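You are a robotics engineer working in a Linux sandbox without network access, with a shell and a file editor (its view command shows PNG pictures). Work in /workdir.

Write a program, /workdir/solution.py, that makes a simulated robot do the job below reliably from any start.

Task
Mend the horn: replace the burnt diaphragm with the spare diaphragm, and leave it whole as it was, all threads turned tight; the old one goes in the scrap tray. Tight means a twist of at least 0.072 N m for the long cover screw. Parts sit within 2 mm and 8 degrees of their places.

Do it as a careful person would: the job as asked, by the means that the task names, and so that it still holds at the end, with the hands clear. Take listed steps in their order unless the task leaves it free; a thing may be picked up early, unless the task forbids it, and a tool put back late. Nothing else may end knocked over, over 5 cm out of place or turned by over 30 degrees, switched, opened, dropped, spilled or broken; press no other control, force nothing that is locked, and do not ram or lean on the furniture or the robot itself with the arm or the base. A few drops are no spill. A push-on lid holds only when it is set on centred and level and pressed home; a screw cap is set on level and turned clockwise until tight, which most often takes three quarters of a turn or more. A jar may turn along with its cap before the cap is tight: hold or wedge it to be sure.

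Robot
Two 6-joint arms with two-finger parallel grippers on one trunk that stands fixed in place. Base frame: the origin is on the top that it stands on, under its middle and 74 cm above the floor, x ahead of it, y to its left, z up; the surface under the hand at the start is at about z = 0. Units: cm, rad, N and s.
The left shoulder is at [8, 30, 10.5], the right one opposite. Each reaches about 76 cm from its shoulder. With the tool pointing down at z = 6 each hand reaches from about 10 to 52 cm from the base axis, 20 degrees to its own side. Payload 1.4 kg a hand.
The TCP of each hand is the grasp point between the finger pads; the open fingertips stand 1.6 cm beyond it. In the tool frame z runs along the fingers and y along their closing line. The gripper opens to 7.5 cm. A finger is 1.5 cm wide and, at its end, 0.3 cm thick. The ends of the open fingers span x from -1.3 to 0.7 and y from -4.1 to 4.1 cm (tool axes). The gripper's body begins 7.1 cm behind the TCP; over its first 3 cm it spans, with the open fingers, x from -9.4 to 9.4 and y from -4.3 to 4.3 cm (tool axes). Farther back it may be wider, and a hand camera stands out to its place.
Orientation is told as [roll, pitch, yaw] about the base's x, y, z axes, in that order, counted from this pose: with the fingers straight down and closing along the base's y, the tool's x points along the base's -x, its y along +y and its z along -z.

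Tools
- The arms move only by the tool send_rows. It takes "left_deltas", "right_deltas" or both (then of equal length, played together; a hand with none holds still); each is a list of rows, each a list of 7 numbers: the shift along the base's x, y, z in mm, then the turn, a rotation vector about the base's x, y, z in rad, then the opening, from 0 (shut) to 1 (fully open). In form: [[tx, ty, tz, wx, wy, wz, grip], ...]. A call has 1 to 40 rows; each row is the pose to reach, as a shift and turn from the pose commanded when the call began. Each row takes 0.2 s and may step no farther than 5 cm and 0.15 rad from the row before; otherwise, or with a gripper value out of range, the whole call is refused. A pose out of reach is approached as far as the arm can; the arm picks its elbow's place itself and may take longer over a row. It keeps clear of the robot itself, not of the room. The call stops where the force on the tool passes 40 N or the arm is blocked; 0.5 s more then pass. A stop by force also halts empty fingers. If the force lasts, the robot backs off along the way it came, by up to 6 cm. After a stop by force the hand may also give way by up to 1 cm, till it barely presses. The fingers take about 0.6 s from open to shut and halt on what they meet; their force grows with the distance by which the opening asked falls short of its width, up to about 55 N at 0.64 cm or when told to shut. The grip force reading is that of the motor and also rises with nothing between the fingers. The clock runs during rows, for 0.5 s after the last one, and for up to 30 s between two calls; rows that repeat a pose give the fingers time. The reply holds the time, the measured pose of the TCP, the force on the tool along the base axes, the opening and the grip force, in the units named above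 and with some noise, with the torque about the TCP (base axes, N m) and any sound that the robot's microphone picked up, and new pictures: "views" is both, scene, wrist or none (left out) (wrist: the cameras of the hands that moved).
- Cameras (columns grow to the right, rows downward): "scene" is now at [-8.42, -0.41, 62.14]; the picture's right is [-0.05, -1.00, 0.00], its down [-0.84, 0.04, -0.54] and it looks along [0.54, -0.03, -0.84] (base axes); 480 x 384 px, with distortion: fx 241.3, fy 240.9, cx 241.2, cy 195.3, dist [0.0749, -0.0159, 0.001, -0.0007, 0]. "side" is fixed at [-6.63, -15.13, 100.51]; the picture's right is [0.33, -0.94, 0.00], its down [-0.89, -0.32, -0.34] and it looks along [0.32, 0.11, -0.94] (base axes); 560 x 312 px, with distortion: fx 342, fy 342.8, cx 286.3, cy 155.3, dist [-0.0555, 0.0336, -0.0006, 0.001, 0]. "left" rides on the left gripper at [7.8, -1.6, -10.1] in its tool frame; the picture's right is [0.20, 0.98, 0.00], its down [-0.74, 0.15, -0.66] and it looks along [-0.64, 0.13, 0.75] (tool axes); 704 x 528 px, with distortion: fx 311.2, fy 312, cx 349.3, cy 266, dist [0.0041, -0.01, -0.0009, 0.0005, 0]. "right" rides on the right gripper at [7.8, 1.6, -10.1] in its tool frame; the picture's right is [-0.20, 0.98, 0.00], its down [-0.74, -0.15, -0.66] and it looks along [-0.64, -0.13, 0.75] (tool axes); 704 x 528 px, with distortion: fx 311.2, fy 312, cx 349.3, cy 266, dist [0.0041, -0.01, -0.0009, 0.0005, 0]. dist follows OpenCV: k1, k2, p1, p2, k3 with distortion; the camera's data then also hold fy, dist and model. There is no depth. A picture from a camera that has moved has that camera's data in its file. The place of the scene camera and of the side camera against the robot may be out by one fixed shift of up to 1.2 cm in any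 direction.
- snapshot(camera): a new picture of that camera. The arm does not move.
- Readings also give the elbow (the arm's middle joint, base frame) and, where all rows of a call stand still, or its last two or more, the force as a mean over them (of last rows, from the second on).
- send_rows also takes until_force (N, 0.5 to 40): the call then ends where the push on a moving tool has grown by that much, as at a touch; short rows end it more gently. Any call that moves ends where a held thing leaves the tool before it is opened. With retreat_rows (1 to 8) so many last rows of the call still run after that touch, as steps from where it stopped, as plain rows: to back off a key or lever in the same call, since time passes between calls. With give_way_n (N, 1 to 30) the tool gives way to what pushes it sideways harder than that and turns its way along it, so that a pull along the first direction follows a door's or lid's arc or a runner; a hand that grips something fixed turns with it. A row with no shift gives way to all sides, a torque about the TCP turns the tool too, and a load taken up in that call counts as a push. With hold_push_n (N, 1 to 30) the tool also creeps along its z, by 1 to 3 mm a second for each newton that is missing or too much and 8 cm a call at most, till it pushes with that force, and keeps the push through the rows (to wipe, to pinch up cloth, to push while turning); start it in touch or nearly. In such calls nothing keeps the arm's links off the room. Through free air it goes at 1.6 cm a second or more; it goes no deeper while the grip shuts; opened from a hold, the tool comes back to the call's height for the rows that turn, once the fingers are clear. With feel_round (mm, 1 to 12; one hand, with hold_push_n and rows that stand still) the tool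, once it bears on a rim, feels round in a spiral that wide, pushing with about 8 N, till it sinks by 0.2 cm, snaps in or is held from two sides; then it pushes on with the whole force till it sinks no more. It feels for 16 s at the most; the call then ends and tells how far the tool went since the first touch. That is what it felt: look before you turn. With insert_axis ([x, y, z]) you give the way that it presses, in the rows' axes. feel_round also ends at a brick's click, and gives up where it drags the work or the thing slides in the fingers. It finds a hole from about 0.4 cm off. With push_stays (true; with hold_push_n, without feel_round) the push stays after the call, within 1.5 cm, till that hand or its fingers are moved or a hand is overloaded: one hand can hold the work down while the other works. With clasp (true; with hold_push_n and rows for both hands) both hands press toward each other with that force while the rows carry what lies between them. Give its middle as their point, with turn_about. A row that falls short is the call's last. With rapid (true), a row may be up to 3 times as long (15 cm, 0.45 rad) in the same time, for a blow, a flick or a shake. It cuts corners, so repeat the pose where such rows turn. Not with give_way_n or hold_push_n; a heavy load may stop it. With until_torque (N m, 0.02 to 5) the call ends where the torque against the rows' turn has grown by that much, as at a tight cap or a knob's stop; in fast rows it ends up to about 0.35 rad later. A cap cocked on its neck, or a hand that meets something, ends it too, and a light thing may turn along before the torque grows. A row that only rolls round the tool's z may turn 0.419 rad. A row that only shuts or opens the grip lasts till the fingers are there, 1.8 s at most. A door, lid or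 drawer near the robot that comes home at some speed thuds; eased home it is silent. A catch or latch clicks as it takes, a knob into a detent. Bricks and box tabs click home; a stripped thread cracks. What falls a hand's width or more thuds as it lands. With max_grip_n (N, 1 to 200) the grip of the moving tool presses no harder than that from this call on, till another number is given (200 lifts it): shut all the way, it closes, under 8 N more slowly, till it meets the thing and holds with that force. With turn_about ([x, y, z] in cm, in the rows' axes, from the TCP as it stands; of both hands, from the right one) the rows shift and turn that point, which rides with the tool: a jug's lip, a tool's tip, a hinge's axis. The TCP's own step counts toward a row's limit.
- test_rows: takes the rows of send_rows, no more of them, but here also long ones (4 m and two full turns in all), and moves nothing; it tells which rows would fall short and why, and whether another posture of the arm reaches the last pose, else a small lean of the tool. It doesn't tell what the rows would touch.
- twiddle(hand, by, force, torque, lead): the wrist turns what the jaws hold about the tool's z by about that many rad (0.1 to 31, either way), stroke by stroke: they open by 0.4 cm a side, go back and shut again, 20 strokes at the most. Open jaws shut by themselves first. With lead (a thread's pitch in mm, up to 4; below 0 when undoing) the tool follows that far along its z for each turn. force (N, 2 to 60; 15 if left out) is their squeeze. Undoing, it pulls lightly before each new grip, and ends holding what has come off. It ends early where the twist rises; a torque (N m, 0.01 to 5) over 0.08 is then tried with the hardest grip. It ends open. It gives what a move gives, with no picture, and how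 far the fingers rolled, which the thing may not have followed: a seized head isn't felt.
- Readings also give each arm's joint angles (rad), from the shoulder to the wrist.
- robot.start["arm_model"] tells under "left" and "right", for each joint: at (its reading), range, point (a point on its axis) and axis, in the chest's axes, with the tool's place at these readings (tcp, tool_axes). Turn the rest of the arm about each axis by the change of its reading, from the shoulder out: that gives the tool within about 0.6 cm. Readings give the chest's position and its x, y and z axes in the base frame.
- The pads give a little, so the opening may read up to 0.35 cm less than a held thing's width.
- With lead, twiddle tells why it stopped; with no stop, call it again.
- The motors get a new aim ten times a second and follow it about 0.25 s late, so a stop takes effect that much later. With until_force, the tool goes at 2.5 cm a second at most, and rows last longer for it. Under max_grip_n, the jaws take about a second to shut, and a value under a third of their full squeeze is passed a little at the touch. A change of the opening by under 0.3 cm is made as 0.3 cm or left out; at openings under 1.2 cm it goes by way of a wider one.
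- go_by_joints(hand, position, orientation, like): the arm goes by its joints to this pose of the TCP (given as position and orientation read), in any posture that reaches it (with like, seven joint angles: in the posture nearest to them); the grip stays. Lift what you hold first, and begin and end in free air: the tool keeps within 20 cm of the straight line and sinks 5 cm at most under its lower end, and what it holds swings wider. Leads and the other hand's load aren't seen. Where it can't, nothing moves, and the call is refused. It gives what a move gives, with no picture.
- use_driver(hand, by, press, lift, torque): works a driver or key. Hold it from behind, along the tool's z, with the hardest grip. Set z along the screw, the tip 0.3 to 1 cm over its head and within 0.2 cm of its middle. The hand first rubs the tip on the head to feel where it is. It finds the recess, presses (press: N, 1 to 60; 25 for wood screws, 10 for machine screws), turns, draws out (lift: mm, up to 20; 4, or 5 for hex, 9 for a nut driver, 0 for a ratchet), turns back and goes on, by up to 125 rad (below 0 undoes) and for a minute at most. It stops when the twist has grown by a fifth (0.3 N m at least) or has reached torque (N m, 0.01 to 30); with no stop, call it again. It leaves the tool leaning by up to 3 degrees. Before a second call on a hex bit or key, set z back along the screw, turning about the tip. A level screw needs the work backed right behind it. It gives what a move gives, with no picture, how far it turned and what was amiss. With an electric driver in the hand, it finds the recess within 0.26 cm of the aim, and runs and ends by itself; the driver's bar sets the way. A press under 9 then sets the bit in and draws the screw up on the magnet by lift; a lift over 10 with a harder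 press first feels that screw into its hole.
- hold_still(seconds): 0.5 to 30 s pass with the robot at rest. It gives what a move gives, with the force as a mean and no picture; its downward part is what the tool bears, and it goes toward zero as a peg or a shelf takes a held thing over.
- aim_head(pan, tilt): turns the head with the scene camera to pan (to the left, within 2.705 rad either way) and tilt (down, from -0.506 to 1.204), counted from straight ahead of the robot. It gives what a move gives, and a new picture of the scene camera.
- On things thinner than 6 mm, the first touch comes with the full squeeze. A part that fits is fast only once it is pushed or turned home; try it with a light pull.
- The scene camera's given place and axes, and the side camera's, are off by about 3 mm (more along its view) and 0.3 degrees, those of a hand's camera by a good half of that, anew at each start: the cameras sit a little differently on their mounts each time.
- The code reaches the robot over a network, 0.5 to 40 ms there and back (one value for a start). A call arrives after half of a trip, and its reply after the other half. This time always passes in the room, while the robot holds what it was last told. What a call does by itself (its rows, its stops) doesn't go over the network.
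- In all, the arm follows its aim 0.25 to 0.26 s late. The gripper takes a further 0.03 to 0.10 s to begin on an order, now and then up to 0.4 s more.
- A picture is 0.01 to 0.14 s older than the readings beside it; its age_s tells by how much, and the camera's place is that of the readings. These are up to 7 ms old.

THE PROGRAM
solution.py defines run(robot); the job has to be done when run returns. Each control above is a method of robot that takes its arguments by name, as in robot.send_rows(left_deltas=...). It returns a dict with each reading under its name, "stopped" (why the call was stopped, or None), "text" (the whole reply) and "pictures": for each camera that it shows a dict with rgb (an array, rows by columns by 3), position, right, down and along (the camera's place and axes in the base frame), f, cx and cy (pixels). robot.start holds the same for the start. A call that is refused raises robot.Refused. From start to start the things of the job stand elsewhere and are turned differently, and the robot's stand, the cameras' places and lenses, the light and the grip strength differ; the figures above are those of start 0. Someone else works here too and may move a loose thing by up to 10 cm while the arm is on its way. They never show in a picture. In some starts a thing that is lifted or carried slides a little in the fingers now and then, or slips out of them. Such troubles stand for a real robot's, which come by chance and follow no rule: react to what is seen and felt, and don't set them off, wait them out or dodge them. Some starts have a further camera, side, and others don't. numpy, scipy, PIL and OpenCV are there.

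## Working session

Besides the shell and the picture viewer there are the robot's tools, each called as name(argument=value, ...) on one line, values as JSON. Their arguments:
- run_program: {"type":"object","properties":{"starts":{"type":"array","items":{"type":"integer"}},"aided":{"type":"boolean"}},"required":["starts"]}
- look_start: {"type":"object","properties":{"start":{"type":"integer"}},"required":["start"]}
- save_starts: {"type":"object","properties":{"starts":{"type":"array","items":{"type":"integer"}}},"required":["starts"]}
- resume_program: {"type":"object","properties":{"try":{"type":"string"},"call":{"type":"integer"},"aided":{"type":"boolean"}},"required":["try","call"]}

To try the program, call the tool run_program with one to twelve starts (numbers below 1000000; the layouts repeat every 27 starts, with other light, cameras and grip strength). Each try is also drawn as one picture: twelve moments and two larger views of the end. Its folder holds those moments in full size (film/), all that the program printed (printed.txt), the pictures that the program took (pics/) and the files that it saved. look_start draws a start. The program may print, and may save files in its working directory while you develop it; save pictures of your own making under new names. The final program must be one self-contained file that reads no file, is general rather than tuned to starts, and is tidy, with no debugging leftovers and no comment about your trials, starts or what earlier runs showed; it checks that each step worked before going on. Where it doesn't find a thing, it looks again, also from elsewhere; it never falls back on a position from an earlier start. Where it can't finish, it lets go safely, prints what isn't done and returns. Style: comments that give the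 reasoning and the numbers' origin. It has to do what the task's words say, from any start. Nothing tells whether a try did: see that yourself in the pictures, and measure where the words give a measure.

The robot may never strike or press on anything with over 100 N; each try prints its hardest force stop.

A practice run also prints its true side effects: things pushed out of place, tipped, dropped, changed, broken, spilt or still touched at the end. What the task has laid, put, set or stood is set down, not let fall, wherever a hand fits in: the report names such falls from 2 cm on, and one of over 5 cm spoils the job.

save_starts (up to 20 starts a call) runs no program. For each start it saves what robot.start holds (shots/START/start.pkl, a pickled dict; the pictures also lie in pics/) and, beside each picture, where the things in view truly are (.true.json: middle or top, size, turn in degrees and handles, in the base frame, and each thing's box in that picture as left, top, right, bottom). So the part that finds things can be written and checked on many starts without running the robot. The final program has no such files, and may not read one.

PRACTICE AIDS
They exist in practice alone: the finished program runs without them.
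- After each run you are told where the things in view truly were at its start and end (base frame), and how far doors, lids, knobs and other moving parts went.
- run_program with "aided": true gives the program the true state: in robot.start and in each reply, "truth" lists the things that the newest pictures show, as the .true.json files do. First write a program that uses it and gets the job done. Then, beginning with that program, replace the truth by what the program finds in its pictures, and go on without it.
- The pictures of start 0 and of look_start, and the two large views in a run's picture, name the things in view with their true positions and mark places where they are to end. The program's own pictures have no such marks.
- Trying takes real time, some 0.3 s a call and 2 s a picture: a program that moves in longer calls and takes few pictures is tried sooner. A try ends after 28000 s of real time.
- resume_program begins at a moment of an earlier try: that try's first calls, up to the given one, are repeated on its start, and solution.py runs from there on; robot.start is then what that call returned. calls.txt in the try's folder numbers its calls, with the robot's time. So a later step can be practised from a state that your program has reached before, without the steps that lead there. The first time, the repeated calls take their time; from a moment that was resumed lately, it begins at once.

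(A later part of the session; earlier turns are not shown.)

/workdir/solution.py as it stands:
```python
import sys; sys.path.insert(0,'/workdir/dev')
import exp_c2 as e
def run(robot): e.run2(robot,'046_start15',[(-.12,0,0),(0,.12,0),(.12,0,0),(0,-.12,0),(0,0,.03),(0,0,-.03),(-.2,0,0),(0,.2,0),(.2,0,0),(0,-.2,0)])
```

```bash
cd /workdir && cat src/g_job.py src/h_run.py
```

```text
# ---------------------------------------------------------------- the driver and the job

# The hand holds the driver upright by its body, leaning by 45 degrees so as to reach high enough.
HOLD = hand_pose([.7, 0, 16.4], 0, np.pi / 4)
WEIGHT = 3.1                # of the driver, from the wrist's force reading
TIGHT, LOOSE = 10.7, 11.1   # the height of a screw's head in either state
RECESS = .3                 # how far the tip sinks into a head


class Job(Fitter):
    """The steps of the repair. The right hand works the driver while the left hand's camera watches."""

    def upright_at(self, tip, yaw):
        """The right hand's pose that has the driver upright with its tip there."""
        return upright(tip, yaw) @ inv(self.driver.local)

    def holster_yaw(self, height):
        """The driver's turn with its tip at that height in the block: up high the hand can't turn far."""
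        bearing = self.right.bearing(self.hole())
        swing = wrap(yaw_of(self.block.pose @ self.stood) - bearing)
        return bearing + np.interp(height, (1, 7), (swing, np.clip(swing, -.35, .35)))

    def hole(self):
        return apply(self.block.pose, STAND)

    def take_driver(self):
        arm, driver = self.right, self.driver
        for _ in range(3):
            self.inspect(self.block, arm)
            self.travel(arm, driver.pose @ shift(x=-9) @ HOLD)
            for back in (4, 0, None):
                if driver not in self.see(arm, self.block, driver):
                    break
                if back is not None:
                    arm.go(driver.pose @ shift(x=-back) @ HOLD)
            else:
                arm.settle(driver.pose @ HOLD, (.15, .15, .15), .02)
                arm.grip(0, max_grip_n=200)
                if abs(arm.width - 4.16) < .3:
                    break
                arm.grip(7.5)
            arm.go(driver.pose @ shift(x=-9) @ HOLD)
        else:
            raise GiveUp('the driver could not be gripped')
        self.stood = driver.local
        self.take(arm, driver)
        self.see(arm, driver, self.block)
        place = driver.pose[:2, 3]
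        arm.forces['weight'] = (apply(driver.local, 15.5 * UP), WEIGHT * UP)
        for height in (2, 4, 6.3, 9.5):
            arm.go(self.upright_at([*place, height], self.holster_yaw(height)), pace=1)
            if height == 6.3:
                self.mouth = arm.q, driver.local, self.block.pose
        self.see(arm, driver)

    def over_screw(self, k, height, offset=(0, 0)):
        tip = apply(self.horn.pose, [*BOLTS[k] + offset, height])
        return self.upright_at(tip, self.right.bearing(tip))

    def tip_from(self, k):
        """Where the driver's tip is: sideways from screw k, and over the table."""
        return apply(inv(self.horn.pose), self.driver.pose[:3, 3]) - [*BOLTS[k], 0]

    def watchpoints(self, k):
        """Two readings of the left arm, the nearer first, that show screw k from well apart."""
        middle, points = apply(self.horn.pose, [*BOLTS[k] / 2, 0]), []
        for swings in ((.35, .2, 0), (-.7, -.55, -.4)):
            for back, swing in itertools.product((14, 17), swings):
                q = self.left.reach(upright(middle, self.left.bearing(middle) + swing) @ hand_pose([-back, 0, 17], 0, np.pi / 4))
                if q is not None and self.room(self.left, [q])[0] > 3:
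                    points.append(q)
                    break
        return sorted(points, key=lambda q: abs(q - self.left.q).max())

    def watch(self):
        """Refine the horn's and the driver's poses by the left hand's camera; False if either is missed."""
        view = self.picture(self.left)
        return self.fit(view, self.left, self.horn) and self.fit(view, self.left, self.driver)

    def press(self, anchor, *forces):
        """Bear down with each force in turn, by aims that lead the readings anchor by the joints' give."""
        arm, aims = self.right, []
        for force in forces:
            arm.forces['press'] = (self.driver.local[:3, 3], -force * UP)
            aims.append(anchor + arm.trim + arm.strain(anchor))
        arm.send(aims)
        # The friction takes a varying part of the force, and so the give varies.
        arm.loosen(.0015)

    def aim_driver(self, k, height, offset):
        """Bring the tip to that height over screw k; False if the horn or the driver isn't seen."""
        arm = self.right
        self.travel(arm, self.over_screw(k, 12.8))
        self.driver.loosen([.1, .02, .1, .003, .015, .003], arm.pose @ shift(*PINCH))
        self.see(arm, self.driver)
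        for number, q in enumerate(self.watchpoints(k)):
            self.travel(self.left, q)
            if not self.watch():
                return False
            if number == 0:
                arm.go(self.over_screw(k, height + .2, offset), pace=.8)
        for _ in range(3):
            arm.settle(self.over_screw(k, height, offset), (.05, .05, .25), .025, self.driver.local[:3, 3])
            if not self.watch():
                return False
            if np.linalg.norm(self.tip_from(k)[:2] - offset) < .08:
                break
        return True

    def on_screw(self, k, low, high):
        """Whether the tip is seen in the recess of screw k with its head between those heights."""
        return self.watch() and np.linalg.norm(self.tip_from(k)[:2]) < .25 and low < self.tip_from(k)[2] + RECESS < high

    def run_motor(self, anchor, forces):
        """Bear down till the clutch clicks; True if it did, None if the tip slipped off."""
        start = self.driver.pose[:3, 3]
        for force in forces:
            self.press(anchor, force, force)
            if 'click' in self.right.reply['text']:
                return True
            if np.linalg.norm((self.driver.pose[:3, 3] - start) * [1, 1, .5]) > .8:
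                return None
        return False

    def run_driver(self, k, top, tighten):
        """Sink the tip into screw k, whose head is no higher than top, and run the motor; True if it has done."""
        arm, tip = self.right, self.driver.local[:3, 3]
        arm.dip(TIGHT - RECESS - .05 - self.tip_from(k)[2], tip)
        anchor, done = arm.q, False
        self.press(anchor, 2, 4, 4)
        # Till the bit has turned into the cross, it may stand nearly as high as the head.
        if self.on_screw(k, TIGHT - .25, top + RECESS - .05):
            # The motor starts at about 8 N and needs some 4 s for the screw's 4 mm of thread. Going in,
            # the screw draws away from the tip, and the harder push also keeps the horn from turning along.
            clicked = self.run_motor(anchor, (7, 10, 13, *([17] * 12 if tighten else [15] * 5)))
            if clicked:
                # The clutch lets go at about 0.2 N m. That twist stays in the wrist and would jam the tip.
                anchor = anchor + 1.6 * (arm.q - anchor) * [0, 0, 0, 0, 1, 1]
            self.press(anchor, 13, 10, 7, 5, 5)
            head = TIGHT if tighten else LOOSE
            done = clicked is tighten and self.on_screw(k, head - .2, head + .2)
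        self.press(anchor, 3, 0, 0)
        for _ in range(3):
            if arm.dip(12.3 - self.tip_from(k)[2], tip) < .7:
                break
            self.press(arm.q, -1, -2, 0, 0)
        return done

    def drive(self, k, tighten):
        """Run screw k in till it is tight, or out till it is free."""
        top = LOOSE if tighten else TIGHT
        for offset in ((0, 0), (0, 0), (.12, 0), (-.06, .1), (-.06, -.1), (0, 0)):
            if not self.aim_driver(k, LOOSE + .35, offset):
                self.park_driver()
                self.inspect(self.horn, self.left)
            elif self.run_driver(k, top, tighten):
                return
            else:
                top = LOOSE
        raise GiveUp(f'screw {k + 1} could not be turned')

    def drive_all(self, tighten):
        self.inspect(self.horn, self.left)
        self.travel(self.left, self.watchpoints(0)[0])
        for k in (2, 0, 1):
            self.drive(k, tighten)
        self.park_driver()

    def park_driver(self):
        self.travel(self.right, self.upright_at([25, -33, 14], -.15))

    def drives_in(self):
        """Whether the way bar's green end is pushed in, which leaves the red end standing out."""
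        view = self.picture(self.right)
        label, shares = labels(view), []
        for colour, side in (('green', 1), ('red', -1)):
            end = [[-.4, side * y, BAR + z] for y in (2.35, 2.55, 2.75) for z in (-.25, 0, .25)]
            u, v = view.pixel(apply(inv(view.pose) @ self.driver.pose, end)).round().astype(int).T
            shares.append(np.mean(label[v.clip(0, len(label) - 1), u] == list(MATERIALS).index(colour)))
        return shares[1] > shares[0]

    def reverse_driver(self):
        """Push the way bar's green end in with the shut fingers of the left hand."""
        left, driver = self.left, self.driver

        def poke(y):
            return driver.pose @ hand_pose([0, y, BAR - .1], -np.pi / 2, 1.3) @ shift(z=-1.9)

        # Here, above everything on the table, the bar points at the left arm and both arms have room.
        self.stand_back(left)
        self.travel(self.right, self.upright_at([26, -14, 15], .45))
        for _ in range(4):
            self.see(self.right, driver)
            if self.drives_in():
                break
            self.travel(left, poke(12))
            left.grip(7.5)
            self.see(left, driver)
            left.grip(0, max_grip_n=20)
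            left.go(poke(5))
            self.see(left, driver)
            left.settle(poke(4), (.15, .15, .15), .04, 1.9 * UP)
            # The soft arms give by about 2 cm before the bar snaps over.
            away = poke(12)
            for pose in [poke(y) for y in np.arange(3.2, -.5, -.6)]:
                left.go(pose, pace=.5)
                if 'click' in left.reply['text']:
                    break
            left.go(away)
            left.trim[:] = 0
        else:
            raise GiveUp('the driver could not be set to drive in')
        left.grip(7.5)
        self.park_driver()

    def return_driver(self):
        """Stand the driver in its hole again, feeling for the hole with the tip."""
        arm, driver = self.right, self.driver
        self.inspect(self.block, arm)
        self.see(arm, driver)
        # Going back to the readings at which the tip left the hole cancels the arm's errors.
        q, local, block = self.mouth
        moved = np.linalg.norm(self.hole() - apply(block, STAND)) > 1
        place = (self.hole() if moved else apply(arm.truly(q)[0], local[:3, 3]))[:2]
        self.travel(arm, self.upright_at([*place, 9.5], self.holster_yaw(9.5)))
        # The hole takes a tip that is 3 mm off, so tries 4 mm apart leave no gaps.
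        offsets = [(0, 0)] + [(r * np.cos(a), r * np.sin(a)) for r, n in ((.4, 6), (.8, 12))
                              for a in np.linspace(0, 2 * np.pi, n, endpoint=False)]
        for offset in offsets:
            tip = driver.local[:3, 3]
            arm.settle(arm.above(self.upright_at([*place + offset, 6.8], self.holster_yaw(7)), .9, tip), (.1, .1, .25), .025, tip)
            arm.dip(5.6 - driver.pose[2, 3], tip)
            if driver.pose[2, 3] < 6.2:
                break
            arm.dip(7.8 - driver.pose[2, 3], tip)
        else:
            raise GiveUp('the hole in the tool block was not found')
        place = driver.pose[:2, 3]
        for height in (4, 2.3, 1):
            arm.go(self.upright_at([*place, height], self.holster_yaw(height)), pace=.8)
        arm.dip(STAND[2] - .15 - driver.pose[2, 3], tip)
        if driver.pose[2, 3] > 2:
            raise GiveUp('the driver does not go down into its hole')
        away = driver.pose @ shift(x=-9) @ HOLD
        driver.hand_to(self.block)
        arm.let_go(7.5)
        arm.go(away)

    def open_horn(self):
        for part in (self.ring, self.burnt):
            part.put(shift(z=PARTS[part.name].seat), [.1, .1, .02, .003, .003, .03], self.horn)
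        try:
            self.persist(self.cover, self.park_part)
        except HeldDown:
            self.drive_all(False)
            self.persist(self.cover, self.park_part)

    def close_horn(self):
        # Only in its place do the screws drop into their threads, so a cover that they hold needs no second try.
        with contextlib.suppress(HeldDown):
            self.persist(self.cover, self.install)

    def put_down(self, arm):
        """Lay what a hand holds on a free spot of the table; the driver is laid on its side."""
        thing = arm.held
        rest = frame(rot([0, 1.5, 0]), 2.5 * UP) @ shift(z=-16) if thing is self.driver else np.eye(4)
        for spot, turn in itertools.product(self.spots(self.ring), (0, .8, -.8, 1.5, -1.5)):
            place = upright(spot, arm.bearing(spot) - heading_of(inv(thing.local)) + turn) @ rest
            q = arm.reach(shift(z=3) @ place @ inv(thing.local))
            if q is not None and self.room(arm, [q])[0] > 2:
                self.travel(arm, q)
                arm.dip(-3.3)
                break
        thing.hand_to(None)
        arm.let_go(7.5)
        arm.dip(5)

    def free_hand(self, arm):
        if arm.held is self.driver:
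            with contextlib.suppress(GiveUp):
                self.return_driver()
        if arm.held:
            self.put_down(arm)

    def clear_hands(self):
        for arm in self.arms:
            self.travel(arm, arm.folded(0))

    def steps(self):
        return [
            ('find the things', self.survey),
            ('lay the spare diaphragm ready', lambda: self.persist(self.spare, self.make_ready)),
            ('take the driver', self.take_driver),
            ('undo the cover screws', lambda: self.drive_all(False)),
            ('take off the cover', self.open_horn),
            ('take out the ring', lambda: self.persist(self.ring, self.park_part)),
            ('lay the burnt diaphragm in the scrap tray', lambda: self.persist(self.burnt, self.scrap)),
            ('put in the spare diaphragm', lambda: self.persist(self.spare, self.install)),
            ('put in the ring', lambda: self.persist(self.ring, self.install)),
            ('put on the cover', self.close_horn),
            ('set the driver to drive in', self.reverse_driver),
            ('tighten the cover screws', lambda: self.drive_all(True)),
            ('put the driver back', self.return_driver),
            ('take the hands away', self.clear_hands)]


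def run(robot):
    job = Job(robot)
    steps = job.steps()
    for number, (_, step) in enumerate(steps):
        try:
            step()
        except (GiveUp, robot.Refused) as trouble:
            print(f'Stopped: {trouble}. Not done:', '; '.join(name for name, _ in steps[number:]))
            break
    else:
        return
    for arm in job.arms:
        with contextlib.suppress(GiveUp, robot.Refused):
            job.free_hand(arm)
            job.travel(arm, arm.folded(0))
```

```bash
cd /workdir && cat src/d_models.py src/e_bench.py
```

```text
# ---------------------------------------------------------------- models
# Sizes were measured from pictures taken all round each thing.

# The horn: origin on the table under its axis, x toward the far screw, red dot toward -y.
PLATE = 7.8
BOLTS = [4.1 * np.array([np.cos(a), np.sin(a)]) for a in np.radians([0, 120, -120])]
HORN = [Box('black', 6, 8, (0, .4), trim=1, step=.5),
        Drum('black', 4.8, (0, 1.6), edges=''), Drum('black', 3., (0, 4.8), edges=''),
        Drum('steel', 5., (4.8, 5.4)), Drum('black', 5.2, (5.4, 7)), Drum('steel', 5., (7, PLATE)),
        Drum('steel', 3.45, (PLATE, PLATE + .35), bore=2.94, edges=''),
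        Drum('red', .36, (PLATE, PLATE + .01), (0, -4.46), edges='t', step=.15),
        Drum('black', 1.76, (PLATE, PLATE + .01), edges='t'),
        *[Drum('black', .23, (PLATE, PLATE + .01), at, edges='t') for at in BOLTS]]

# The horn's parts, each with its origin in the middle of its underside.
COVER = [Drum('blue', 3.955, (0, 2.41)), Drum('blue', 1.945, (2.2, 3.75), edges='s'),
         Drum('blue', 1.795, (3, 4), edges='t'), *[Drum('blue', .725, (0, 2.49), at) for at in BOLTS],
         *[Drum('chrome', .45, (2.5, 3.3), at, edges='') for at in BOLTS]]
RING = [Drum('bright', 2.8, (-.03, .87), bore=2.08, edges='tbsij', step=.2)]
FRAME = [Drum('black', 2.8, (.03, 1.17), bore=1.83, step=.2), Drum('black', 2., (1, 1.33), bore=1.83, edges='i'),
         Box('red', .43, (-3.5, -2.6), (.03, .84), step=.12), Box('bright', .43, (2.6, 3.5), (.03, .84), step=.12)]
SPARE = [*FRAME, Drum('gold', 1.63, (0, 1.04), edges='')]
BURNT = [*FRAME, Drum('black', 1.83, (0, 1.04), edges='')]

# The driver: origin at its tip, z up the shaft, the way bar's green end toward +y.
BAR = 10.25
DRIVER = [Box('green', 2.09, 2.09, (11.22, 22), fillet=.6), Box('black', 2.11, 1.3, (12.66, 19.09), step=.2),
          Drum('black', 1.43, (9.6, 11.22), edges='s', step=.15), Drum('black', 1., (8.6, 9.6), edges=''),
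          Box('green', .4, (0, 3), (BAR - .5, BAR + .5), step=0), Box('red', .4, (-3, 0), (BAR - .5, BAR + .5), step=0),
          Rod(.3, (2.3, 8.6)), Rod(.27, (.5, 2.3))]

# The other things, each with its origin on the table under its middle. The tool block lies along x
# and has the plain screwdriver in its far hole; STAND is the place of the driver's tip in it.
STAND = np.array([-4.15, 0, .6])
BLOCK = [Box('wood', 9.5, 3.5, (0, 7), step=.5), Drum('chrome', .3, (7, 10), (4.15, 0), edges=''),
         Drum('yellow', 1.5, (10, 19.6), (4.15, 0), edges='')]
TRAY = [Box('red', 6.2, 6.2, (0, .4), step=0),
        *[Box('red', x, y, (0, 3), trim=.5, step=.5) for wall in ((-6.5, -6.2), (6.2, 6.5))
          for x, y in ((wall, 6.5), (6.5, wall))]]
SCREW_BLOCK = [Box('wood', 2, 4.8, (0, 2.6))]
PAD = [Box('pink', 4, 4, (0, .8))]
BOTTLE = [Drum('bright', 1.7, (0, 6), edges='s'), Drum('blue', .95, (6.4, 8.2))]

MODELS = {'horn': HORN, 'cover': COVER, 'ring': RING, 'burnt diaphragm': BURNT, 'spare diaphragm': SPARE,
          'driver': DRIVER, 'tool block': BLOCK, 'scrap tray': TRAY, 'pad': PAD,
          'screw block': SCREW_BLOCK, 'bottle': BOTTLE}

# How a thing is picked out where its place isn't known: the colour of a patch on it, the patch's
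# middle in the thing's axes, its area in cm2, and the turns in degrees from which a fit is tried.
SIGNS = {
    'horn': ('blue', (0, 0, 10), (20, 110), (-30, 0, 30)),
    'tool block': ('wood', (0, 0, 5), (50, 400), (-60, -40, -20, 0, 20, 40, 60)),
    'scrap tray': ('red', (0, 0, 1.5), (50, 260), (-30, 0, 30)),
    'screw block': ('wood', (0, 0, 1.5), (20, 80), (-60, -30, 0, 30, 60, 90)),
    'pad': ('pink', (0, 0, .6), (20, 90), (-30, 0, 30)),
    'bottle': ('blue', (0, 0, 7.5), (1.5, 9), (0,)),
    'cover': ('blue', (0, 0, 2), (20, 110), (-40, 0, 40))}

# The robot's own fixed parts: the post of the head with its flange, and the foot of each arm with
# the space over its mounting plate that the robot keeps the hands out of (mapped with test_rows).
FIXTURES = [Drum('black', 3.5, (0, 70)), Drum('black', 6, (0, 2)),
            *[Drum('black', 5.5, (0, 15), (6, y)) for y in (30, -30)],
            *[Box('black', (1, 9.5), (y - 9.7, y + 9.7), (0, 4.8)) for y in (30, -30)]]


# ---------------------------------------------------------------- finding things and moving among them

FLAT = np.array([0, 0, .02, .003, .003, 0])     # how well a thing on the table keeps to its plane
NUDGE = np.array([.8, .8, 0, 0, 0, .1])         # how far a touch may push a thing along the table
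SLIP = np.repeat([.4, .1], 3)                   # how far a thing may shift in the fingers or in the horn
LEAFLET_FACE = np.array([-.85, 0, .53])         # the leaflet leans back by a little over 30 degrees


class Bench:
    """The arms and the things on the table."""

    def __init__(self, robot):
        self.robot, self.belief = robot, Belief()
        self.arms = self.left, self.right = [Arm(robot, self.belief, side) for side in ('left', 'right')]
        self.left.other, self.right.other = self.right, self.left
        self.things = {name: Thing(self.belief, name, solids) for name, solids in MODELS.items()}
        self.horn, self.cover, self.ring, self.burnt, self.spare, self.driver, self.block, self.tray, self.pad = \
            list(self.things.values())[:9]
        self.diaphragms = self.burnt, self.spare
        self.false_leads = []
        self.back = 70.     # how far ahead the table is free

    def known(self, *but):
        return [thing for thing in self.things.values() if thing.found and thing not in but]

    def making_way(self, arm):
        """The other arm, unless it holds something: plans need not mind where it is now."""
        return [] if arm.other.held else [arm.other]

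    def picture(self, arm):
        view, other = arm.view(), arm.other
        hide_spheres(view, other.spheres(other.q, other.hand(load=False), True))
        return view

    def overview(self):
        """The head camera's picture of the whole table, with the arms swung out of its way."""
        for arm in self.arms:
            self.travel(arm, arm.folded(-.8 * arm.mirror))
        view = View(self.robot.aim_head(pan=-.15, tilt=.95)['pictures']['scene'])
        for arm in self.arms:
            hide_spheres(view, arm.spheres(arm.q, arm.hand(load=False), True))
        return view

    def fit(self, view, arm, thing, again=False):
        """Refine a thing's pose by a picture from that hand; False if it isn't seen."""
        camera = inv(arm.pose @ arm.mount)
        guess, others = camera @ thing.pose, [(t.solids, camera @ t.pose) for t in self.known(thing)]
        G = thing.slopes() - carried(arm.pose, thing.pose) @ arm.slopes()
        # The models and the camera's mount are good to about 0.2 mm and 0.1 degree.
        doubt = G @ self.belief.cov @ G.T + np.diag(np.repeat([.02, .002], 3) ** 2)
        fit, upset = Fit(view, thing.solids, guess, doubt, others), (0, np.zeros(6))
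        turn = tab_turn(view, thing.solids, fit.pose, others) if thing in self.diaphragms and not again else 0
        if turn:
            thing.local = thing.local @ upright(0 * UP, turn + gap(guess, fit.pose)[5])
            thing.loosen([0, 0, 0, 0, 0, .04])
            return self.fit(view, arm, thing, again=True)
        # Where that fits poorly, a joint may have jumped across its backlash, as it does when its load
        # changes sides; or the thing may have been nudged or have slid in the fingers.
        unsure = [a for a in self.arms if a not in view.gauged and abs(G[:, a.place]).max() > 1e-6]
        joints = np.hstack([np.zeros((6, 0)), *(G[:, a.place][:, :6] for a in unsure)])
        upsets = [(2 * Arm.BACKLASH, np.zeros(6))] * bool(unsure) + [(2 * Arm.BACKLASH, NUDGE if thing.holder is None else SLIP)]
        for jump, move in upsets:
            if fit.share < .85:
                wider = Fit(view, thing.solids, guess, doubt + jump ** 2 * joints @ joints.T + np.diag(move ** 2), others)
                if wider.sound() and wider.count > 1.2 * fit.count + 3:
                    fit, upset = wider, (jump, move)
        if not fit.sound():
            return False
        view.gauged += unsure
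        for jumper in unsure:
            jumper.loosen(upset[0])
        thing.loosen(upset[1])
        self.belief.update(G, fit.prior, gap(guess, fit.pose), fit.doubt)
        thing.last_seen = thing.pose
        return True

    def see(self, arm, *things):
        """Take a picture with that hand and refine these things by it; gives those that were seen."""
        view = self.picture(arm)
        return [thing for thing in things if self.fit(view, arm, thing)]

    def leads(self, view, label, thing):
        """The poses from which a fit of a thing is worth trying."""
        if thing in self.diaphragms:
            leads = [lead @ upright(0 * UP, turn) for lead in dark_rings(view, [2.3], thing is self.spare)[:5]
                     for turn in (0, -.3, .3)]
        elif thing is self.ring:
            # It mirrors the table, but the shadow along it makes a dark ring.
            leads = [lead for lead in dark_rings(view, [1.9, 2.4, 2.9])
                     if np.linalg.norm((lead - thing.last_seen)[:2, 3]) < 18]
        elif thing is self.horn and self.cover.holder is not thing:
            # With no colour to go by, the 10 cm round its last place are combed.
            leads = [upright([*thing.last_seen[:2, 3] + step, 0], yaw_of(thing.last_seen))
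                     for step in itertools.product((0, -4, 4, -8, 8, -12, 12), repeat=2)]
        else:
            colour, spot, areas, turns = SIGNS[thing.name]
            yaw = yaw_of(thing.pose) if thing is self.cover else 0
            leads = [upright(place, yaw + np.radians(turn)) @ shift(*-np.array(spot))
                     for place in patches(view, label, colour, spot[2], areas) for turn in turns]
        return [lead for lead in leads if self.may_stand(thing, lead[:3, 3])]

    def may_stand(self, thing, place):
        """Whether a place is in reach, not taken by something else and not yet looked at in vain."""
        return (min(np.linalg.norm(place[:2] - arm.points[0, :2]) for arm in self.arms) < 56
                and all(solid.distance(place[None])[0] > 1 for solid in FIXTURES)
                and all(np.linalg.norm(place - lead) > 3 for t, lead in self.false_leads if t is thing)
                and all(solid.distance(apply(inv(t.pose), [place + .6 * UP]))[0] > .3
                        for t in self.known(thing, self.pad) if t.holder is None for solid in t.solids))

    def search(self, view, thing):
        """Look all over a picture for a thing that stands on the table; False if it isn't there."""
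        label, camera = labels(view), inv(view.pose)
        riders = [t for t in self.things.values() if t.holder is thing]
        others = [(t.solids, camera @ t.pose) for t in self.known(thing, *riders)]
        # A diaphragm may lie on the pad or aslant on its edge.
        rest = np.array([0, 0, .5, .12, .12, 0]) if thing in self.diaphragms else FLAT
        doubt = np.diag(np.array([1.5, 1.5, .6, .03, .03, .3]) ** 2 + rest ** 2)
        best, pose = .35, None
        for lead in self.leads(view, label, thing):
            T = camera @ lead
            if thing in (self.ring, *self.diaphragms) and T[2, 3] > 50:
                # From this far its edges blur together, so the lead is taken on trust if it is in sight.
                if pose is None and cast(others, apply(T, [UP]))[0][0] > 1:
                    pose = lead
                continue
            fit = Fit(view, thing.solids, T, doubt, others + [(t.solids, T @ t.local) for t in riders])
            if fit.share > best and fit.count > 15:
                scene = [(thing.solids, fit.pose), *((t.solids, fit.pose @ t.local) for t in riders)]
                rating = fit.share * agreement(view, label, scene)
                if rating > best:
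                    best, pose = rating, view.pose @ fit.pose
        if pose is not None:
            # The head camera's place may be out by 1.2 cm, and a hand's as much before its first look.
            thing.put(upright([*pose[:2, 3], 0], yaw_of(pose)), rest + [1.2, 1.2, 0, 0, 0, .1])
        return pose is not None

    def hunt(self, thing):
        """Find a thing with the head camera or else with the hands', which also see behind the horn."""
        if self.search(self.overview(), thing):
            return
        for swing, arm in itertools.product((1., .4, -.3), self.arms):
            if not arm.held:
                self.travel(arm, arm.folded(swing * arm.mirror) + [0, .14, .05, 0, 0, 0])
                view = self.picture(arm)
                if thing is not self.horn and self.horn.found:
                    self.fit(view, arm, self.horn)
                    view.pose = arm.pose @ arm.mount
                if self.search(view, thing):
                    return
        raise GiveUp(f'the {thing.name} is nowhere to be seen')

    def viewpoints(self, arm, thing):
        """Readings from which that hand's camera has a clear sight of a thing, the nearest first."""
        middle = apply(thing.pose, (thing.corners.min(0) + thing.corners.max(0)) / 2)
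        others = [(t.solids, t.pose) for t in self.known(thing, arm.held) if t.holder is not thing]
        others.append(([Drum('black', 8, (0, 17), arm.points[0, :2])], np.eye(4)))     # the arm's own shoulder
        # A load hides the middle of the picture, so a hand that holds something looks past it.
        aside = 8 if arm.held else 0
        for (tilt, back, height), swing in itertools.product(
                ((.3, 2, 11), (.3, 4, 16), (.6, 9, 16), (.6, 13, 22), (.6, 14, 26), (.1, -1, 9)), (0, .6, -.6, 1.2, -1.2)):
            pose = upright([*middle[:2], 0], arm.bearing(middle) + swing) @ hand_pose([-back, aside, height], 0, tilt)
            q, eye = arm.reach(pose), (pose @ arm.mount)[:3, 3]
            if q is not None and self.room(arm, [q], ignore=self.making_way(arm))[0] > 3:
                rays = middle + [[2, 0, 0], [-2, 0, 0], [0, 2, 0], [0, -2, 0]] - eye
                if cast([(solids, shift(*-eye) @ T) for solids, T in others], rays)[0].min() > .95:
                    yield q

    def inspect(self, thing, *arms):
        """Look at a standing thing with the first of arms that can, and find it again if it isn't there."""
        self.false_leads = []
        for _ in range(4):
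            for arm, q in itertools.islice(((arm, q) for arm in arms for q in self.viewpoints(arm, thing)), 2):
                self.stand_back(arm.other)
                self.travel(arm, q)
                view, before = self.picture(arm), thing.pose
                # A diaphragm's round outline fits at any turn, so its turn is always sought anew.
                if thing not in self.diaphragms and self.fit(view, arm, thing):
                    return
                if self.search(view, thing) and self.fit(view, arm, thing):
                    if np.linalg.norm(gap(before, thing.pose)[:2]) < 4:
                        return
                    break
            else:
                self.false_leads.append((thing, thing.pose[:3, 3]))
                self.hunt(thing)
        raise GiveUp(f'the {thing.name} can not be seen well')

    def room(self, arm, readings, hand=None, ignore=()):
        """At each of these readings, the least distance from the arm and its load to anything else."""
        hand, other = arm.hand() if hand is None else hand, arm.other
        spheres = np.array([arm.spheres(q, hand) for q in readings])
        points = spheres[..., :3].reshape(-1, 3)
        gaps = [points[:, 2], (points - [self.back, 0, 0]) @ LEAFLET_FACE]
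        gaps += [solid.distance(points) for solid in FIXTURES]
        if other not in ignore:
            # The robot itself keeps its arms about 2 cm farther apart than they need.
            far = other.spheres(other.q, other.hand(), True)
            gaps.append((cdist(points, far[:, :3]) - far[:, 3]).min(1) - 2)
        for thing in self.known(arm.held, other.held, *ignore):
            local = apply(inv(thing.pose), points)
            gaps += [solid.distance(local) for solid in thing.solids]
        return (np.min(gaps, 0).reshape(len(readings), -1) - spheres[..., 3]).min(1)

    def way(self, arm, stop):
        """A short way to the readings stop that keeps 2 cm from everything, or less only near its ends."""
        ends = arm.q, stop
        rooms = self.room(arm, ends)

        def free(a, b):
            readings = np.linspace(a, b, int(abs(b - a).max() / .05) + 2)
            near = np.min([room + 8 * abs(readings - end).max(1) for room, end in zip(rooms, ends)], 0)
            return (self.room(arm, readings) > np.minimum(near, 2.2) - .2).all()

        def turnings(q, draws):
            lifted = [q - SHOULDER * lift for lift in (0, .12, .25, .4)]
            drawn_in = [q + share * (arm.folded(q[0] * arm.mirror) - q) for share in (.5, 1)]
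            drawn = lifted[2] + np.random.default_rng(0).normal(0, [.2, .2, .2, .3, .2, .7], (draws, 6))
            options = np.clip([*lifted, *drawn_in, *drawn], arm.limits[:, 0] + .04, arm.limits[:, 1] - .04)
            return [q, *(option for option in options[1:] if free(q, option))]

        if free(*ends):
            return [stop]
        for draws in (0, 40):
            ways = [np.array([arm.q, a, b, stop]) for a, b in itertools.product(*(turnings(q, draws) for q in ends))]
            for way in sorted(ways, key=lambda way: np.linalg.norm(np.diff(way, axis=0) * [1, 1, 1, .5, .5, .3], axis=1).sum()):
                if free(way[1], way[2]):
                    return [b for a, b in zip(way, way[1:]) if (a != b).any()]
        raise GiveUp(f'there is no free way for the {arm.side} arm')

    def travel(self, arm, goal):
        """Move to a pose or to joint readings, round whatever is in the way."""
        stop = goal if goal.shape == (6,) else arm.reach(goal)
        if stop is None:
            raise GiveUp(f'the {arm.side} hand can not reach {goal[:3, 3].round(1)}')
        for _ in range(3):
            if abs(stop - arm.q).max() < .025:
                return
            if arm.glide(self.way(arm, stop)):
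                # In free air no joint trails by twice its play, unless the robot's aim has shifted.
                arm.trim += arm.lead() - np.clip(arm.lead(), -2 * arm.PLAY, 2 * arm.PLAY)
                return
        raise GiveUp(f'the {arm.side} arm is held up on its way')

    def stand_back(self, arm):
        """Take an empty hand out of the other's way."""
        if not arm.held:
            self.travel(arm, arm.folded(-.3 * arm.mirror))

    def survey(self):
        """Fold the arms away and find what is on the table."""
        for arm in self.arms:
            # Nothing is known yet, so each arm rises in its own plane with its fingers drawn in.
            arm.grip(1.5)
            arm.glide([arm.q - .45 * SHOULDER, arm.folded(0)])
            arm.grip(7.5)
        self.cover.put(shift(z=PLATE), [.04, .04, .02, .003, .003, .01], self.horn)
        self.driver.put(shift(*STAND), [.15, .15, .03, .02, .02, .1], self.block)
        view = self.overview()
        for name in ('horn', 'tool block', 'scrap tray', 'screw block', 'pad', 'bottle', 'spare diaphragm'):
            self.search(view, self.things[name])
        for thing in (self.horn, self.block, self.tray, self.spare):
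            if not thing.found:
                self.hunt(thing)
        # The leaflet stands behind all the other things, with a finger's breadth to spare at least.
        self.back = max(self.horn.pose[0, 3] + 11, self.spare.pose[0, 3] + 5.5)
        # The horn is large and plain to see, so it is the best thing to gauge each arm's errors by.
        for arm in self.arms:
            self.inspect(self.horn, arm)
```

```bash
cd /workdir && cat dev/exp_c2.py; cat dev/mk.sh; cat dev/harness.py 2>/dev/null | head -150; ls dev
```

```text
from harness import *
def quiet(f,*a,**k):
    with contextlib.redirect_stdout(None): return f(*a,**k)
def state(job):
    T=job.robot.last.get('truth') or []; C=[t for t in T if 'blue' in t['name']][0]; H=[t for t in T if 'speaker' in t['name']]; S=[t for t in T if t['name']=='long cover screw']
    c=np.array(C['centre']); bad=False; s='c%s t%d y%d|'%(((c-H[0]['centre']-[.44,0,5.6])*10).round().astype(int).tolist() if H else c,C['tilt'],C['yaw']-(H[0]['yaw'] if H else -90))
    for t in S:
        p=rot(-np.radians(C['yaw']+90)*UP)@(t['centre']-c)+[.44,0,0]; k=np.argmin([np.linalg.norm(p[:2]-b) for b in BOLTS]); d=np.linalg.norm(p[:2]-BOLTS[k])
        s+=' s%d d%.0f z%.1f t%d y%d'%(k,d*10,t['centre'][2],t['tilt'],t['yaw']); bad|=d>.35
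    return s.replace(', ',','),bad
def align(job,off=np.eye(4),rise=1.15):
    a,part=job.left,job.cover
    hover=lambda r: a.above(job.seat_of(part)@off@inv(part.local),r,part.local[:3,3])
    job.check_load(a,job.horn); a.go(hover(rise),pace=.8); job.check_load(a,job.horn)
    for _ in range(3):
        a.settle(hover(rise),(.06,.06,.15),.012,part.local[:3,3]); job.see(a,job.horn,part)
        if np.linalg.norm((apply(a.pose,part.local[:3,3])-apply(hover(rise),part.local[:3,3]))[:2])<.09: break
def stroke(job,depths):
    a=job.left; L=abs(a.lever(a.q,job.cover.local[:3,3])); r=a.rest()
    a.send([r+SHOULDER*(np.sign(d)*a.PLAY[1]+d/L) for d in depths])
def pull(job):
    a=job.left
    for d in (2,3,4,5):
        stroke(job,[-d/2,-d,-d])
        if job.cover.pose[2,3]>PLATE+.9: break
    a.send([a.rest()]); a.dip(PLATE+4-job.cover.pose[2,3]); job.horn.local=shift(-1,1.3)@job.horn.local; job.horn.loosen([2,2,0,0,0,.08]); job.inspect(job.horn,a); job.travel(a,a.above(job.seat_of(job.cover)@inv(job.cover.local),4,job.cover.local[:3,3])); return d,len(job.check_load(a,job.horn))
def fast(job): stroke(job,[3.5,3.5,1.6,1.6])
def slow(job): job.left.dip(PLATE-job.cover.pose[2,3]-.05,job.cover.local[:3,3])
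def creep(job): stroke(job,list(np.linspace(.3,1.7,25)))
def run(robot,run,method,n,off=np.eye(4)):
    job=load(robot,f'/workdir/runs/{run}/s9.pkl'); a=job.left
    quiet(job.inspect,job.cover,a); quiet(job.pick,job.cover,job.horn_grips(job.cover,job.cover.pose)[0])
    quiet(job.travel,a,a.above(job.seat_of(job.cover)@inv(job.cover.local),5,job.cover.local[:3,3]))
    for k in range(n):
        quiet(align,job,off); s0,b0=state(job)
        if b0: print('bad after pull',s0); return
        quiet(method,job); quiet(job.check_load,a,job.horn); s1,b1=state(job)
        if b1: print(k,s0,'=>',s1,'BAD'); return
        print(k,s0,'=>',s1,'pull',quiet(pull,job))
def twist(job):
    a,part=job.left,job.cover; slow(job); job.check_load(a,job.horn); print('    landed',state(job)[0],file=OUT[0])
    for t in (.1,.05,0):
        goal=job.seat_of(part)@upright(-.05*UP,t)@inv(part.local)
        a.go(goal,pace=.5); a.settle(goal,(.08,.08,.15),.015,part.local[:3,3],3); job.check_load(a,job.horn); print('    ',t,state(job)[0],file=OUT[0])
OUT=[None]
def one(job):
    T=job.robot.last.get('truth') or []; S=[t for t in T if t['name']=='long cover screw']; H=[t for t in T if 'speaker' in t['name']][0]
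    R=rot(-np.radians(H['yaw']+90+120)*UP); t=min(S,key=lambda t:np.linalg.norm((R@(np.array(t['centre'])-H['centre']))[:2]-[4.1,0]))
    lug=apply(upright(0*UP,-np.radians(120))@inv(job.horn.pose)@job.cover.pose,[*BOLTS[1],0])-[4.1,0,PLATE]
    return 'lug %s s1 %s z%.1f t%d y%d inhand %s'%((lug*10).round(1),((R@(np.array(t['centre'])-H['centre']))[:2]*10-[41,0]).round(),t['centre'][2],t['tilt'],t['yaw'],(gap(job.ref,job.cover.local)[3:]*57).round(1))
def run1(robot,run,turns):
    job=load(robot,f'/workdir/runs/{run}/s9.pkl'); a=job.left; part=job.cover
    quiet(job.inspect,job.cover,a); quiet(job.pick,job.cover,job.horn_grips(job.cover,job.cover.pose)[0])
    quiet(job.travel,a,a.above(job.seat_of(job.cover)@inv(job.cover.local),5,job.cover.local[:3,3]))
    ax=np.r_[-BOLTS[1][1],BOLTS[1][0],0]/4.1
    for turn in turns:
        off=upright(0*UP,turn)@shift(*BOLTS[1])@frame(rot(.07*ax))@shift(*-BOLTS[1])
        quiet(align,job,off,.9); job.ref=part.local; print('turn',turn,one(job))
        L=abs(a.lever(a.q,part.local[:3,3])); r=a.rest(); last=a.q
        for d in np.arange(.1,1.5,.06):
            a.send([r+SHOULDER*(a.PLAY[1]+d/L)])
            if abs(a.q-last)[1]*L>.08:
                last=a.q; quiet(job.check_load,a,job.horn); print('   %.2f'%d,one(job))
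                if apply(inv(job.horn.pose)@part.pose,[*BOLTS[1],0])[2]<PLATE+.2: break
        quiet(pull,job); quiet(job.check_load,a,job.horn); print('   up',state(job)[0])
        if state(job)[1]: return
def level(job,off,rise):
    a,part=job.left,job.cover
    hover=lambda r: job.seat_of(part)@shift(z=r)@off@inv(part.local)
    job.check_load(a,job.horn); a.go(hover(1.3),pace=.8); job.check_load(a,job.horn)
    for _ in range(3):
        a.settle(hover(rise),(.06,.06,.1),.012,part.local[:3,3]); job.see(a,job.horn,part)
        if np.linalg.norm((apply(a.pose,part.local[:3,3])-apply(hover(rise),part.local[:3,3]))[:2])<.09: break
def run2(robot,run,offs,rise=.8):
    job=load(robot,f'/workdir/runs/{run}/s9.pkl'); a=job.left; part=job.cover
    quiet(job.inspect,job.cover,a); quiet(job.pick,job.cover,job.horn_grips(job.cover,job.cover.pose)[0])
    quiet(job.travel,a,a.above(job.seat_of(job.cover)@inv(job.cover.local),5,job.cover.local[:3,3])); loc=part.local
    for k,o in enumerate(offs):
        quiet(level,job,upright([o[0],o[1],0],o[2]),rise); s0,b0=state(job); g=(gap(job.seat_of(part),part.pose)*[10,10,10,57,57,57])[[0,1,2,5]].round(1)
        if b0: print('bad after pull',s0); return
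        part.put(shift(z=PLATE),np.repeat([.15,.03],3),job.horn); quiet(a.let_go,5.4); quiet(job.see,a,job.horn,part); s1,b1=state(job)
        print(k,g,'=>',(gap(job.seat_of(part),part.pose)*[10,10,10,57,57,57])[[0,1,2,5]].round(1),s1,'BAD'*bool(b1))
        if b1: return
        quiet(a.go,part.pose@inv(loc)); quiet(a.settle,part.pose@inv(loc),(.15,.15,.1),.025); quiet(a.grip,0,max_grip_n=20); job.take(a,part); a.forces['weight']=(part.local[:3,3],.9*UP); print('   pull',quiet(pull,job))
# usage: mk.sh [args of main]
cat > /workdir/solution.py <<EE
import sys; sys.path.insert(0,'/workdir/dev')
import harness
def run(robot):
    harness.main(robot,$1)
EE
from lib import *
import functools,traceback
TN={'horn':('speaker horn',0),'cover':('blue driver cover',0),'ring':('ring',0),'burnt diaphragm':('burnt diaphragm',0),'spare diaphragm':('spare diaphragm',0),
    'driver':('electric cross screwdriver shaft',0),'tool block':('tool block',0),'scrap tray':('scrap tray',0),'pad':('pink',0),'screw block':('screw block',0),'bottle':('spirit',0)}
class Rec:
    def __init__(s,r,n=0): s.r=r; s.start=r.start; s.Refused=r.Refused; s.last=dict(r.start); s.n=n; s.pic={}
    def __getattr__(s,k):
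        if k.startswith('__') or k=='r': raise AttributeError(k)
        f=getattr(s.r,k)
        def g(**kw):
            o=f(**kw); s.last={**s.last,**o}; s.n+=1
            for c,p in (o.get('pictures') or {}).items(): s.pic=dict(n=s.n,k=s.pic.get('k',-1)+1,cam=c,meta={k:v for k,v in p.items() if k!='rgb'})
            if o.get('stopped'): print('   !! STOPPED',s.n,k,o['stopped'])
            for l in o['text'].split('\n'):
                if k!='test_rows' and l.strip() and not l.startswith(('left_','right_','left joints','right joints','chest','head','t:','picture')): print('   ##',s.n,l[:250])
            return o
        return g
def true_of(L,name):
    for t in L.get('truth') or []:
        if TN[name][0] in t['name'] and not(name=='ring' and 'ring' not in t['name'].split()): return t
def err(job,t):
    x=true_of(job.robot.last,t.name)
    if not x or not t.found: return ''
    P=t.pose
    if t.name=='driver': return 'ERR %s mm tilt %s'%(((P[:3,3]-x['pivot'])*10).round(1),((P[:2,2]-x['axis'][:2])*57).round(1))
    mid={'horn':(0,0,4.15),'cover':(.44,0,2),'ring':(0,0,.45),'tool block':(0,0,3.5),'scrap tray':(0,0,1.5),'pad':(0,0,.4),'screw block':(0,0,1.3),'bottle':(0,0,4.1)}.get(t.name,(0,0,.8))
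    return 'ERR %s mm yaw %.0f tilt %s'%(((apply(P,mid)-x['centre'])*10).round(1),np.degrees(wrap(yaw_of(P)-np.radians(x['yaw']+(0 if t.name=='tool block' else 90)))),x.get('tilt'))
_Fit=Fit; LAST=[]
import lib
class SpyFit(_Fit):
    def __init__(s,view,solids,guess,doubt,others=(),start=None):
        _Fit.__init__(s,view,solids,guess,doubt,others,start); s.args=(guess,doubt); LAST.append(s)
lib.Fit=SpyFit
DEPTH=[0]
def short(x):
    if isinstance(x,Arm): return x.side
    if isinstance(x,Thing): return x.name
    if isinstance(x,np.ndarray): return str((x[:3,3] if x.shape==(4,4) else x).round(2))
    if isinstance(x,(float,np.floating)): return '%.2f'%x
    if isinstance(x,Grip): return '%s h%.2f t%.2f'%(x.arm.side,heading_of(x.pose),np.arctan2(x.pose[:2,2]@[np.cos(heading_of(x.pose)),np.sin(heading_of(x.pose))],-x.pose[2,2]))
    if isinstance(x,list) and len(x)>4: return '[%d]'%len(x)
    if isinstance(x,(list,tuple)): return '('+','.join(short(y) for y in x)+')'
    if isinstance(x,View): return 'view'
    return str(x)[:40]
def traced(cls,name,result=False):
    f=getattr(cls,name)
    @functools.wraps(f)
    def g(s,*a,**k):
        tag=(s.side+'.' if isinstance(s,Arm) else '')+name+'('+', '.join(short(x) for x in a)+')'
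        if not result: print(' '*DEPTH[0]+'>',tag,'#%d t%.0f'%(s.robot.n,s.robot.last['t']),flush=True)
        DEPTH[0]+=1; n0=s.robot.n
        try: r=f(s,*a,**k)
        finally: DEPTH[0]-=1
        if result:
            x=''
            if isinstance(s,Arm): x='at %s w %.2f F %s calls %d'%(s.pose[:3,3],s.width,s.reply[s.side+'_ft_force'],s.robot.n-n0)
            if name=='search' and r: x='%s yaw %.0f %s'%(a[1].pose[:3,3],np.degrees(yaw_of(a[1].pose)),err(s,a[1]))
            print(' '*DEPTH[0]+'=',tag,short(r),x)
        elif r is not None and name not in('overview',): print(' '*DEPTH[0]+'<',name,short(r))
        return r
    setattr(cls,name,g)
for n in ('overview','hunt','inspect','pick','set_down','seat','recover','park_part','scrap','install','aim_driver','run_driver','drive','stand_back'):
    if n!='stand_back': traced(Job,n)
for n in ('search','waiting_place','drives_in'): traced(Job,n,True)
for n in ('settle','dip','grip'): traced(Arm,n,True)
_fit=Job.fit
def fit(job,view,arm,thing,*a,**k):
    cam=inv(arm.pose@arm.mount); poses={t.name:cam@t.pose for t in job.known()}
    if k.get('again'): print(' '*DEPTH[0]+'TURN again')
    LAST.clear(); r=_fit(job,view,arm,thing,*a,**k)
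    if not LAST: return r
    F=LAST[0]; guess,doubt=F.args; wide=0; n=job.robot.pic['n']
    for j,W in enumerate(LAST[1:]):
        if W.sound() and W.count>1.2*F.count+3: F=W; wide=2 if W.prior[5,5]-doubt[5,5]>.009 else 1
    print(' '*DEPTH[0]+('.' if r else 'X')+' wM'[wide],n,arm.side[0],thing.name,'%.2f/%d'%(F.share,F.count),'step',(gap(guess,F.pose)*[10,10,10,57,57,57]).round(1),'sd',(np.sqrt(np.diag(doubt))*[10,10,10,57,57,57]).round(1),err(job,thing))
    os.makedirs('fits',exist_ok=True); tag='fits/%03d_%s%s'%(n,thing.name.split()[0],'b' if a else '')
    cv2.imwrite(tag+'.jpg',draw(view,F,sc=2,pad=40))
    pickle.dump(dict(pic=job.robot.pic,hidden=np.packbits(view.hidden),guess=guess,doubt=doubt,poses=poses,name=thing.name,ok=r,cam=inv(cam),fit=F.pose,truth=job.robot.last.get('truth'),width=arm.width,mount=arm.mount),open(tag+'.pkl','wb'))
    LAST.clear(); return r
Job.fit=fit
_press=Job.press
def press(job,anchor,*F):
    _press(job,anchor,*F); L=job.robot.last
    print(' '*DEPTH[0]+'p',F,'tip',min((job.tip_from(k) for k in range(3)),key=lambda v:abs(v[:2]).sum()),'F',L['right_ft_force'],L['right_ft_torque'])
Job.press=press
_send=Arm.send
def send(a,aims,**o):
    q0,a0,s0=a.q.copy(),a.aim.copy(),a.slack[0]
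    try: return _send(a,aims,**o)
    finally:
        with open('sends.jsonl','a') as f: f.write(json.dumps(dict(n=a.robot.n,side=a.side,q0=q0.tolist(),a0=a0.tolist(),aims=np.array(aims).tolist(),q=a.q.tolist(),slack=a.slack[0],err=a.errors.tolist(),trim=a.trim.tolist(),strain=a.strain(a.q).tolist(),t=a.reply['t'],F=a.reply[a.side+'_ft_force'],w=a.width))+'\n')
Arm.send=send
def save(job,name):
    r=job.robot; job.robot=None; keep=[a.reply for a in job.arms]
    for a in job.arms: a.robot=None; a.reply={k:v for k,v in a.reply.items() if k!='pictures'}
    pickle.dump((job,r.n),open(name,'wb')); job.robot=r
    for a,k in zip(job.arms,keep): a.robot=r; a.reply=k
def load(robot,path):
    job,n=pickle.load(open(path,'rb')); job.robot=Rec(robot,n)
    for a in job.arms: a.robot=job.robot
    for k,v in (('failed',[]),):
        if not hasattr(job,k): setattr(job,k,v)
    for t in job.things.values():
        t.solids=MODELS[t.name]
        if not hasattr(t,'last_seen'): t.last_seen=t.pose if t.found else None
    job.left.other,job.right.other=job.right,job.left
    return job
def main(robot,*a,**k):
    out=sys.stdout
    with open('log.txt','w',buffering=1) as f, contextlib.redirect_stdout(f): job=main_(robot,*a,**k)
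    L=open('log.txt').read().split('\n'); c=collections.Counter(l.strip()[:2] for l in L)
    for l in L:
        if l.startswith(('FAILED','=== DONE','[')) or 'STOPPED' in l or 'slipped' in l: print(l[:200])
    print('X',c['X '],'M',c['.M'],'pick False',sum('< pick False' in l for l in L),'seat False',sum('< seat False' in l for l in L),'run_driver',sum('> run_driver' in l for l in L),'hunt',sum('> hunt' in l for l in L))
def main_(robot,state=None,first=0,last=99):
    job=load(robot,state) if state else Job(Rec(robot)); t0=time.time()
    steps=job.steps()
    for k,(name,step) in enumerate(steps):
        if k<first: continue
        save(job,'s%d.pkl'%k); print('=== STEP',k,name,'call',job.robot.n,'t',job.robot.last['t'],'real %.0f'%(time.time()-t0),flush=True)
        if k>last: return job
        try: step()
        except Exception as e:
            print('FAILED',name,repr(e)); print(''.join(traceback.format_tb(e.__traceback__)[-6:]) if not isinstance(e,GiveUp) else [f.name for f in traceback.extract_tb(e.__traceback__) if f.name!='g']); return job
    print('=== DONE call',job.robot.n,'t',job.robot.last['t'],'real %.0f'%(time.time()-t0))
    return job
def load_fit(path):
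    d=pickle.load(open(path,'rb')); run=os.path.dirname(os.path.dirname(path)); p=d['pic']
    k=p['k'] if 'k' in p else sorted({int(os.path.basename(x)[:3]) for x in glob.glob(run+'/fits/*.pkl')}).index(p['n'])
    f=sorted((x for x in glob.glob(run+'/pics/*.png') if not os.path.basename(x).startswith('000')),key=lambda x:int(os.path.basename(x).split('_')[0]))[k]
    v=View({**p['meta'],'rgb':cv2.imread(f)[:,:,::-1]}); v.hidden=np.unpackbits(d['hidden']).reshape(v.hidden.shape)>0; v.pose=d['cam']; d['others']=[(MODELS[n],T) for n,T in d['poses'].items() if n!=d['name']]
    return v,d
__pycache__
base.py
build.py
cal0.pkl
cam.py
dry.py
dryall.sh
e1.py
e2.py
e3.py
e4.py
ed.py
ex.py
exj.py
exp_c2.py
exp_cov.py
exp_ring.py
fing.py
finger0.pkl
fit.py
harness.py
kin.py
lastp.py
lg.sh
lib.py
mk.sh
mont.py
o1.txt
o2.txt
raw.py
rg.py
rg2.py
rg3.py
rg4.py
rg_ref.pkl
sd.py
sh.py
steps.py
t1.py
t10.py
t11.py
t12.py
t13.py
t14.py
t15.py
t16.py
t17.py
t18.py
t19.py
t2.py
t20.py
t21.py
t22.py
t23.py
t24.py
t25.py
t3.py
t30.py
t31.py
t32.py
t33.py
t34.py
t35.py
t36.py
t37.py
t4.py
t40.py
t41.py
t5.py
t50.py
t51.py
t52.py
t53.py
t6.py
t7.py
t8.py
t9.py
ts.py
tt.py
```

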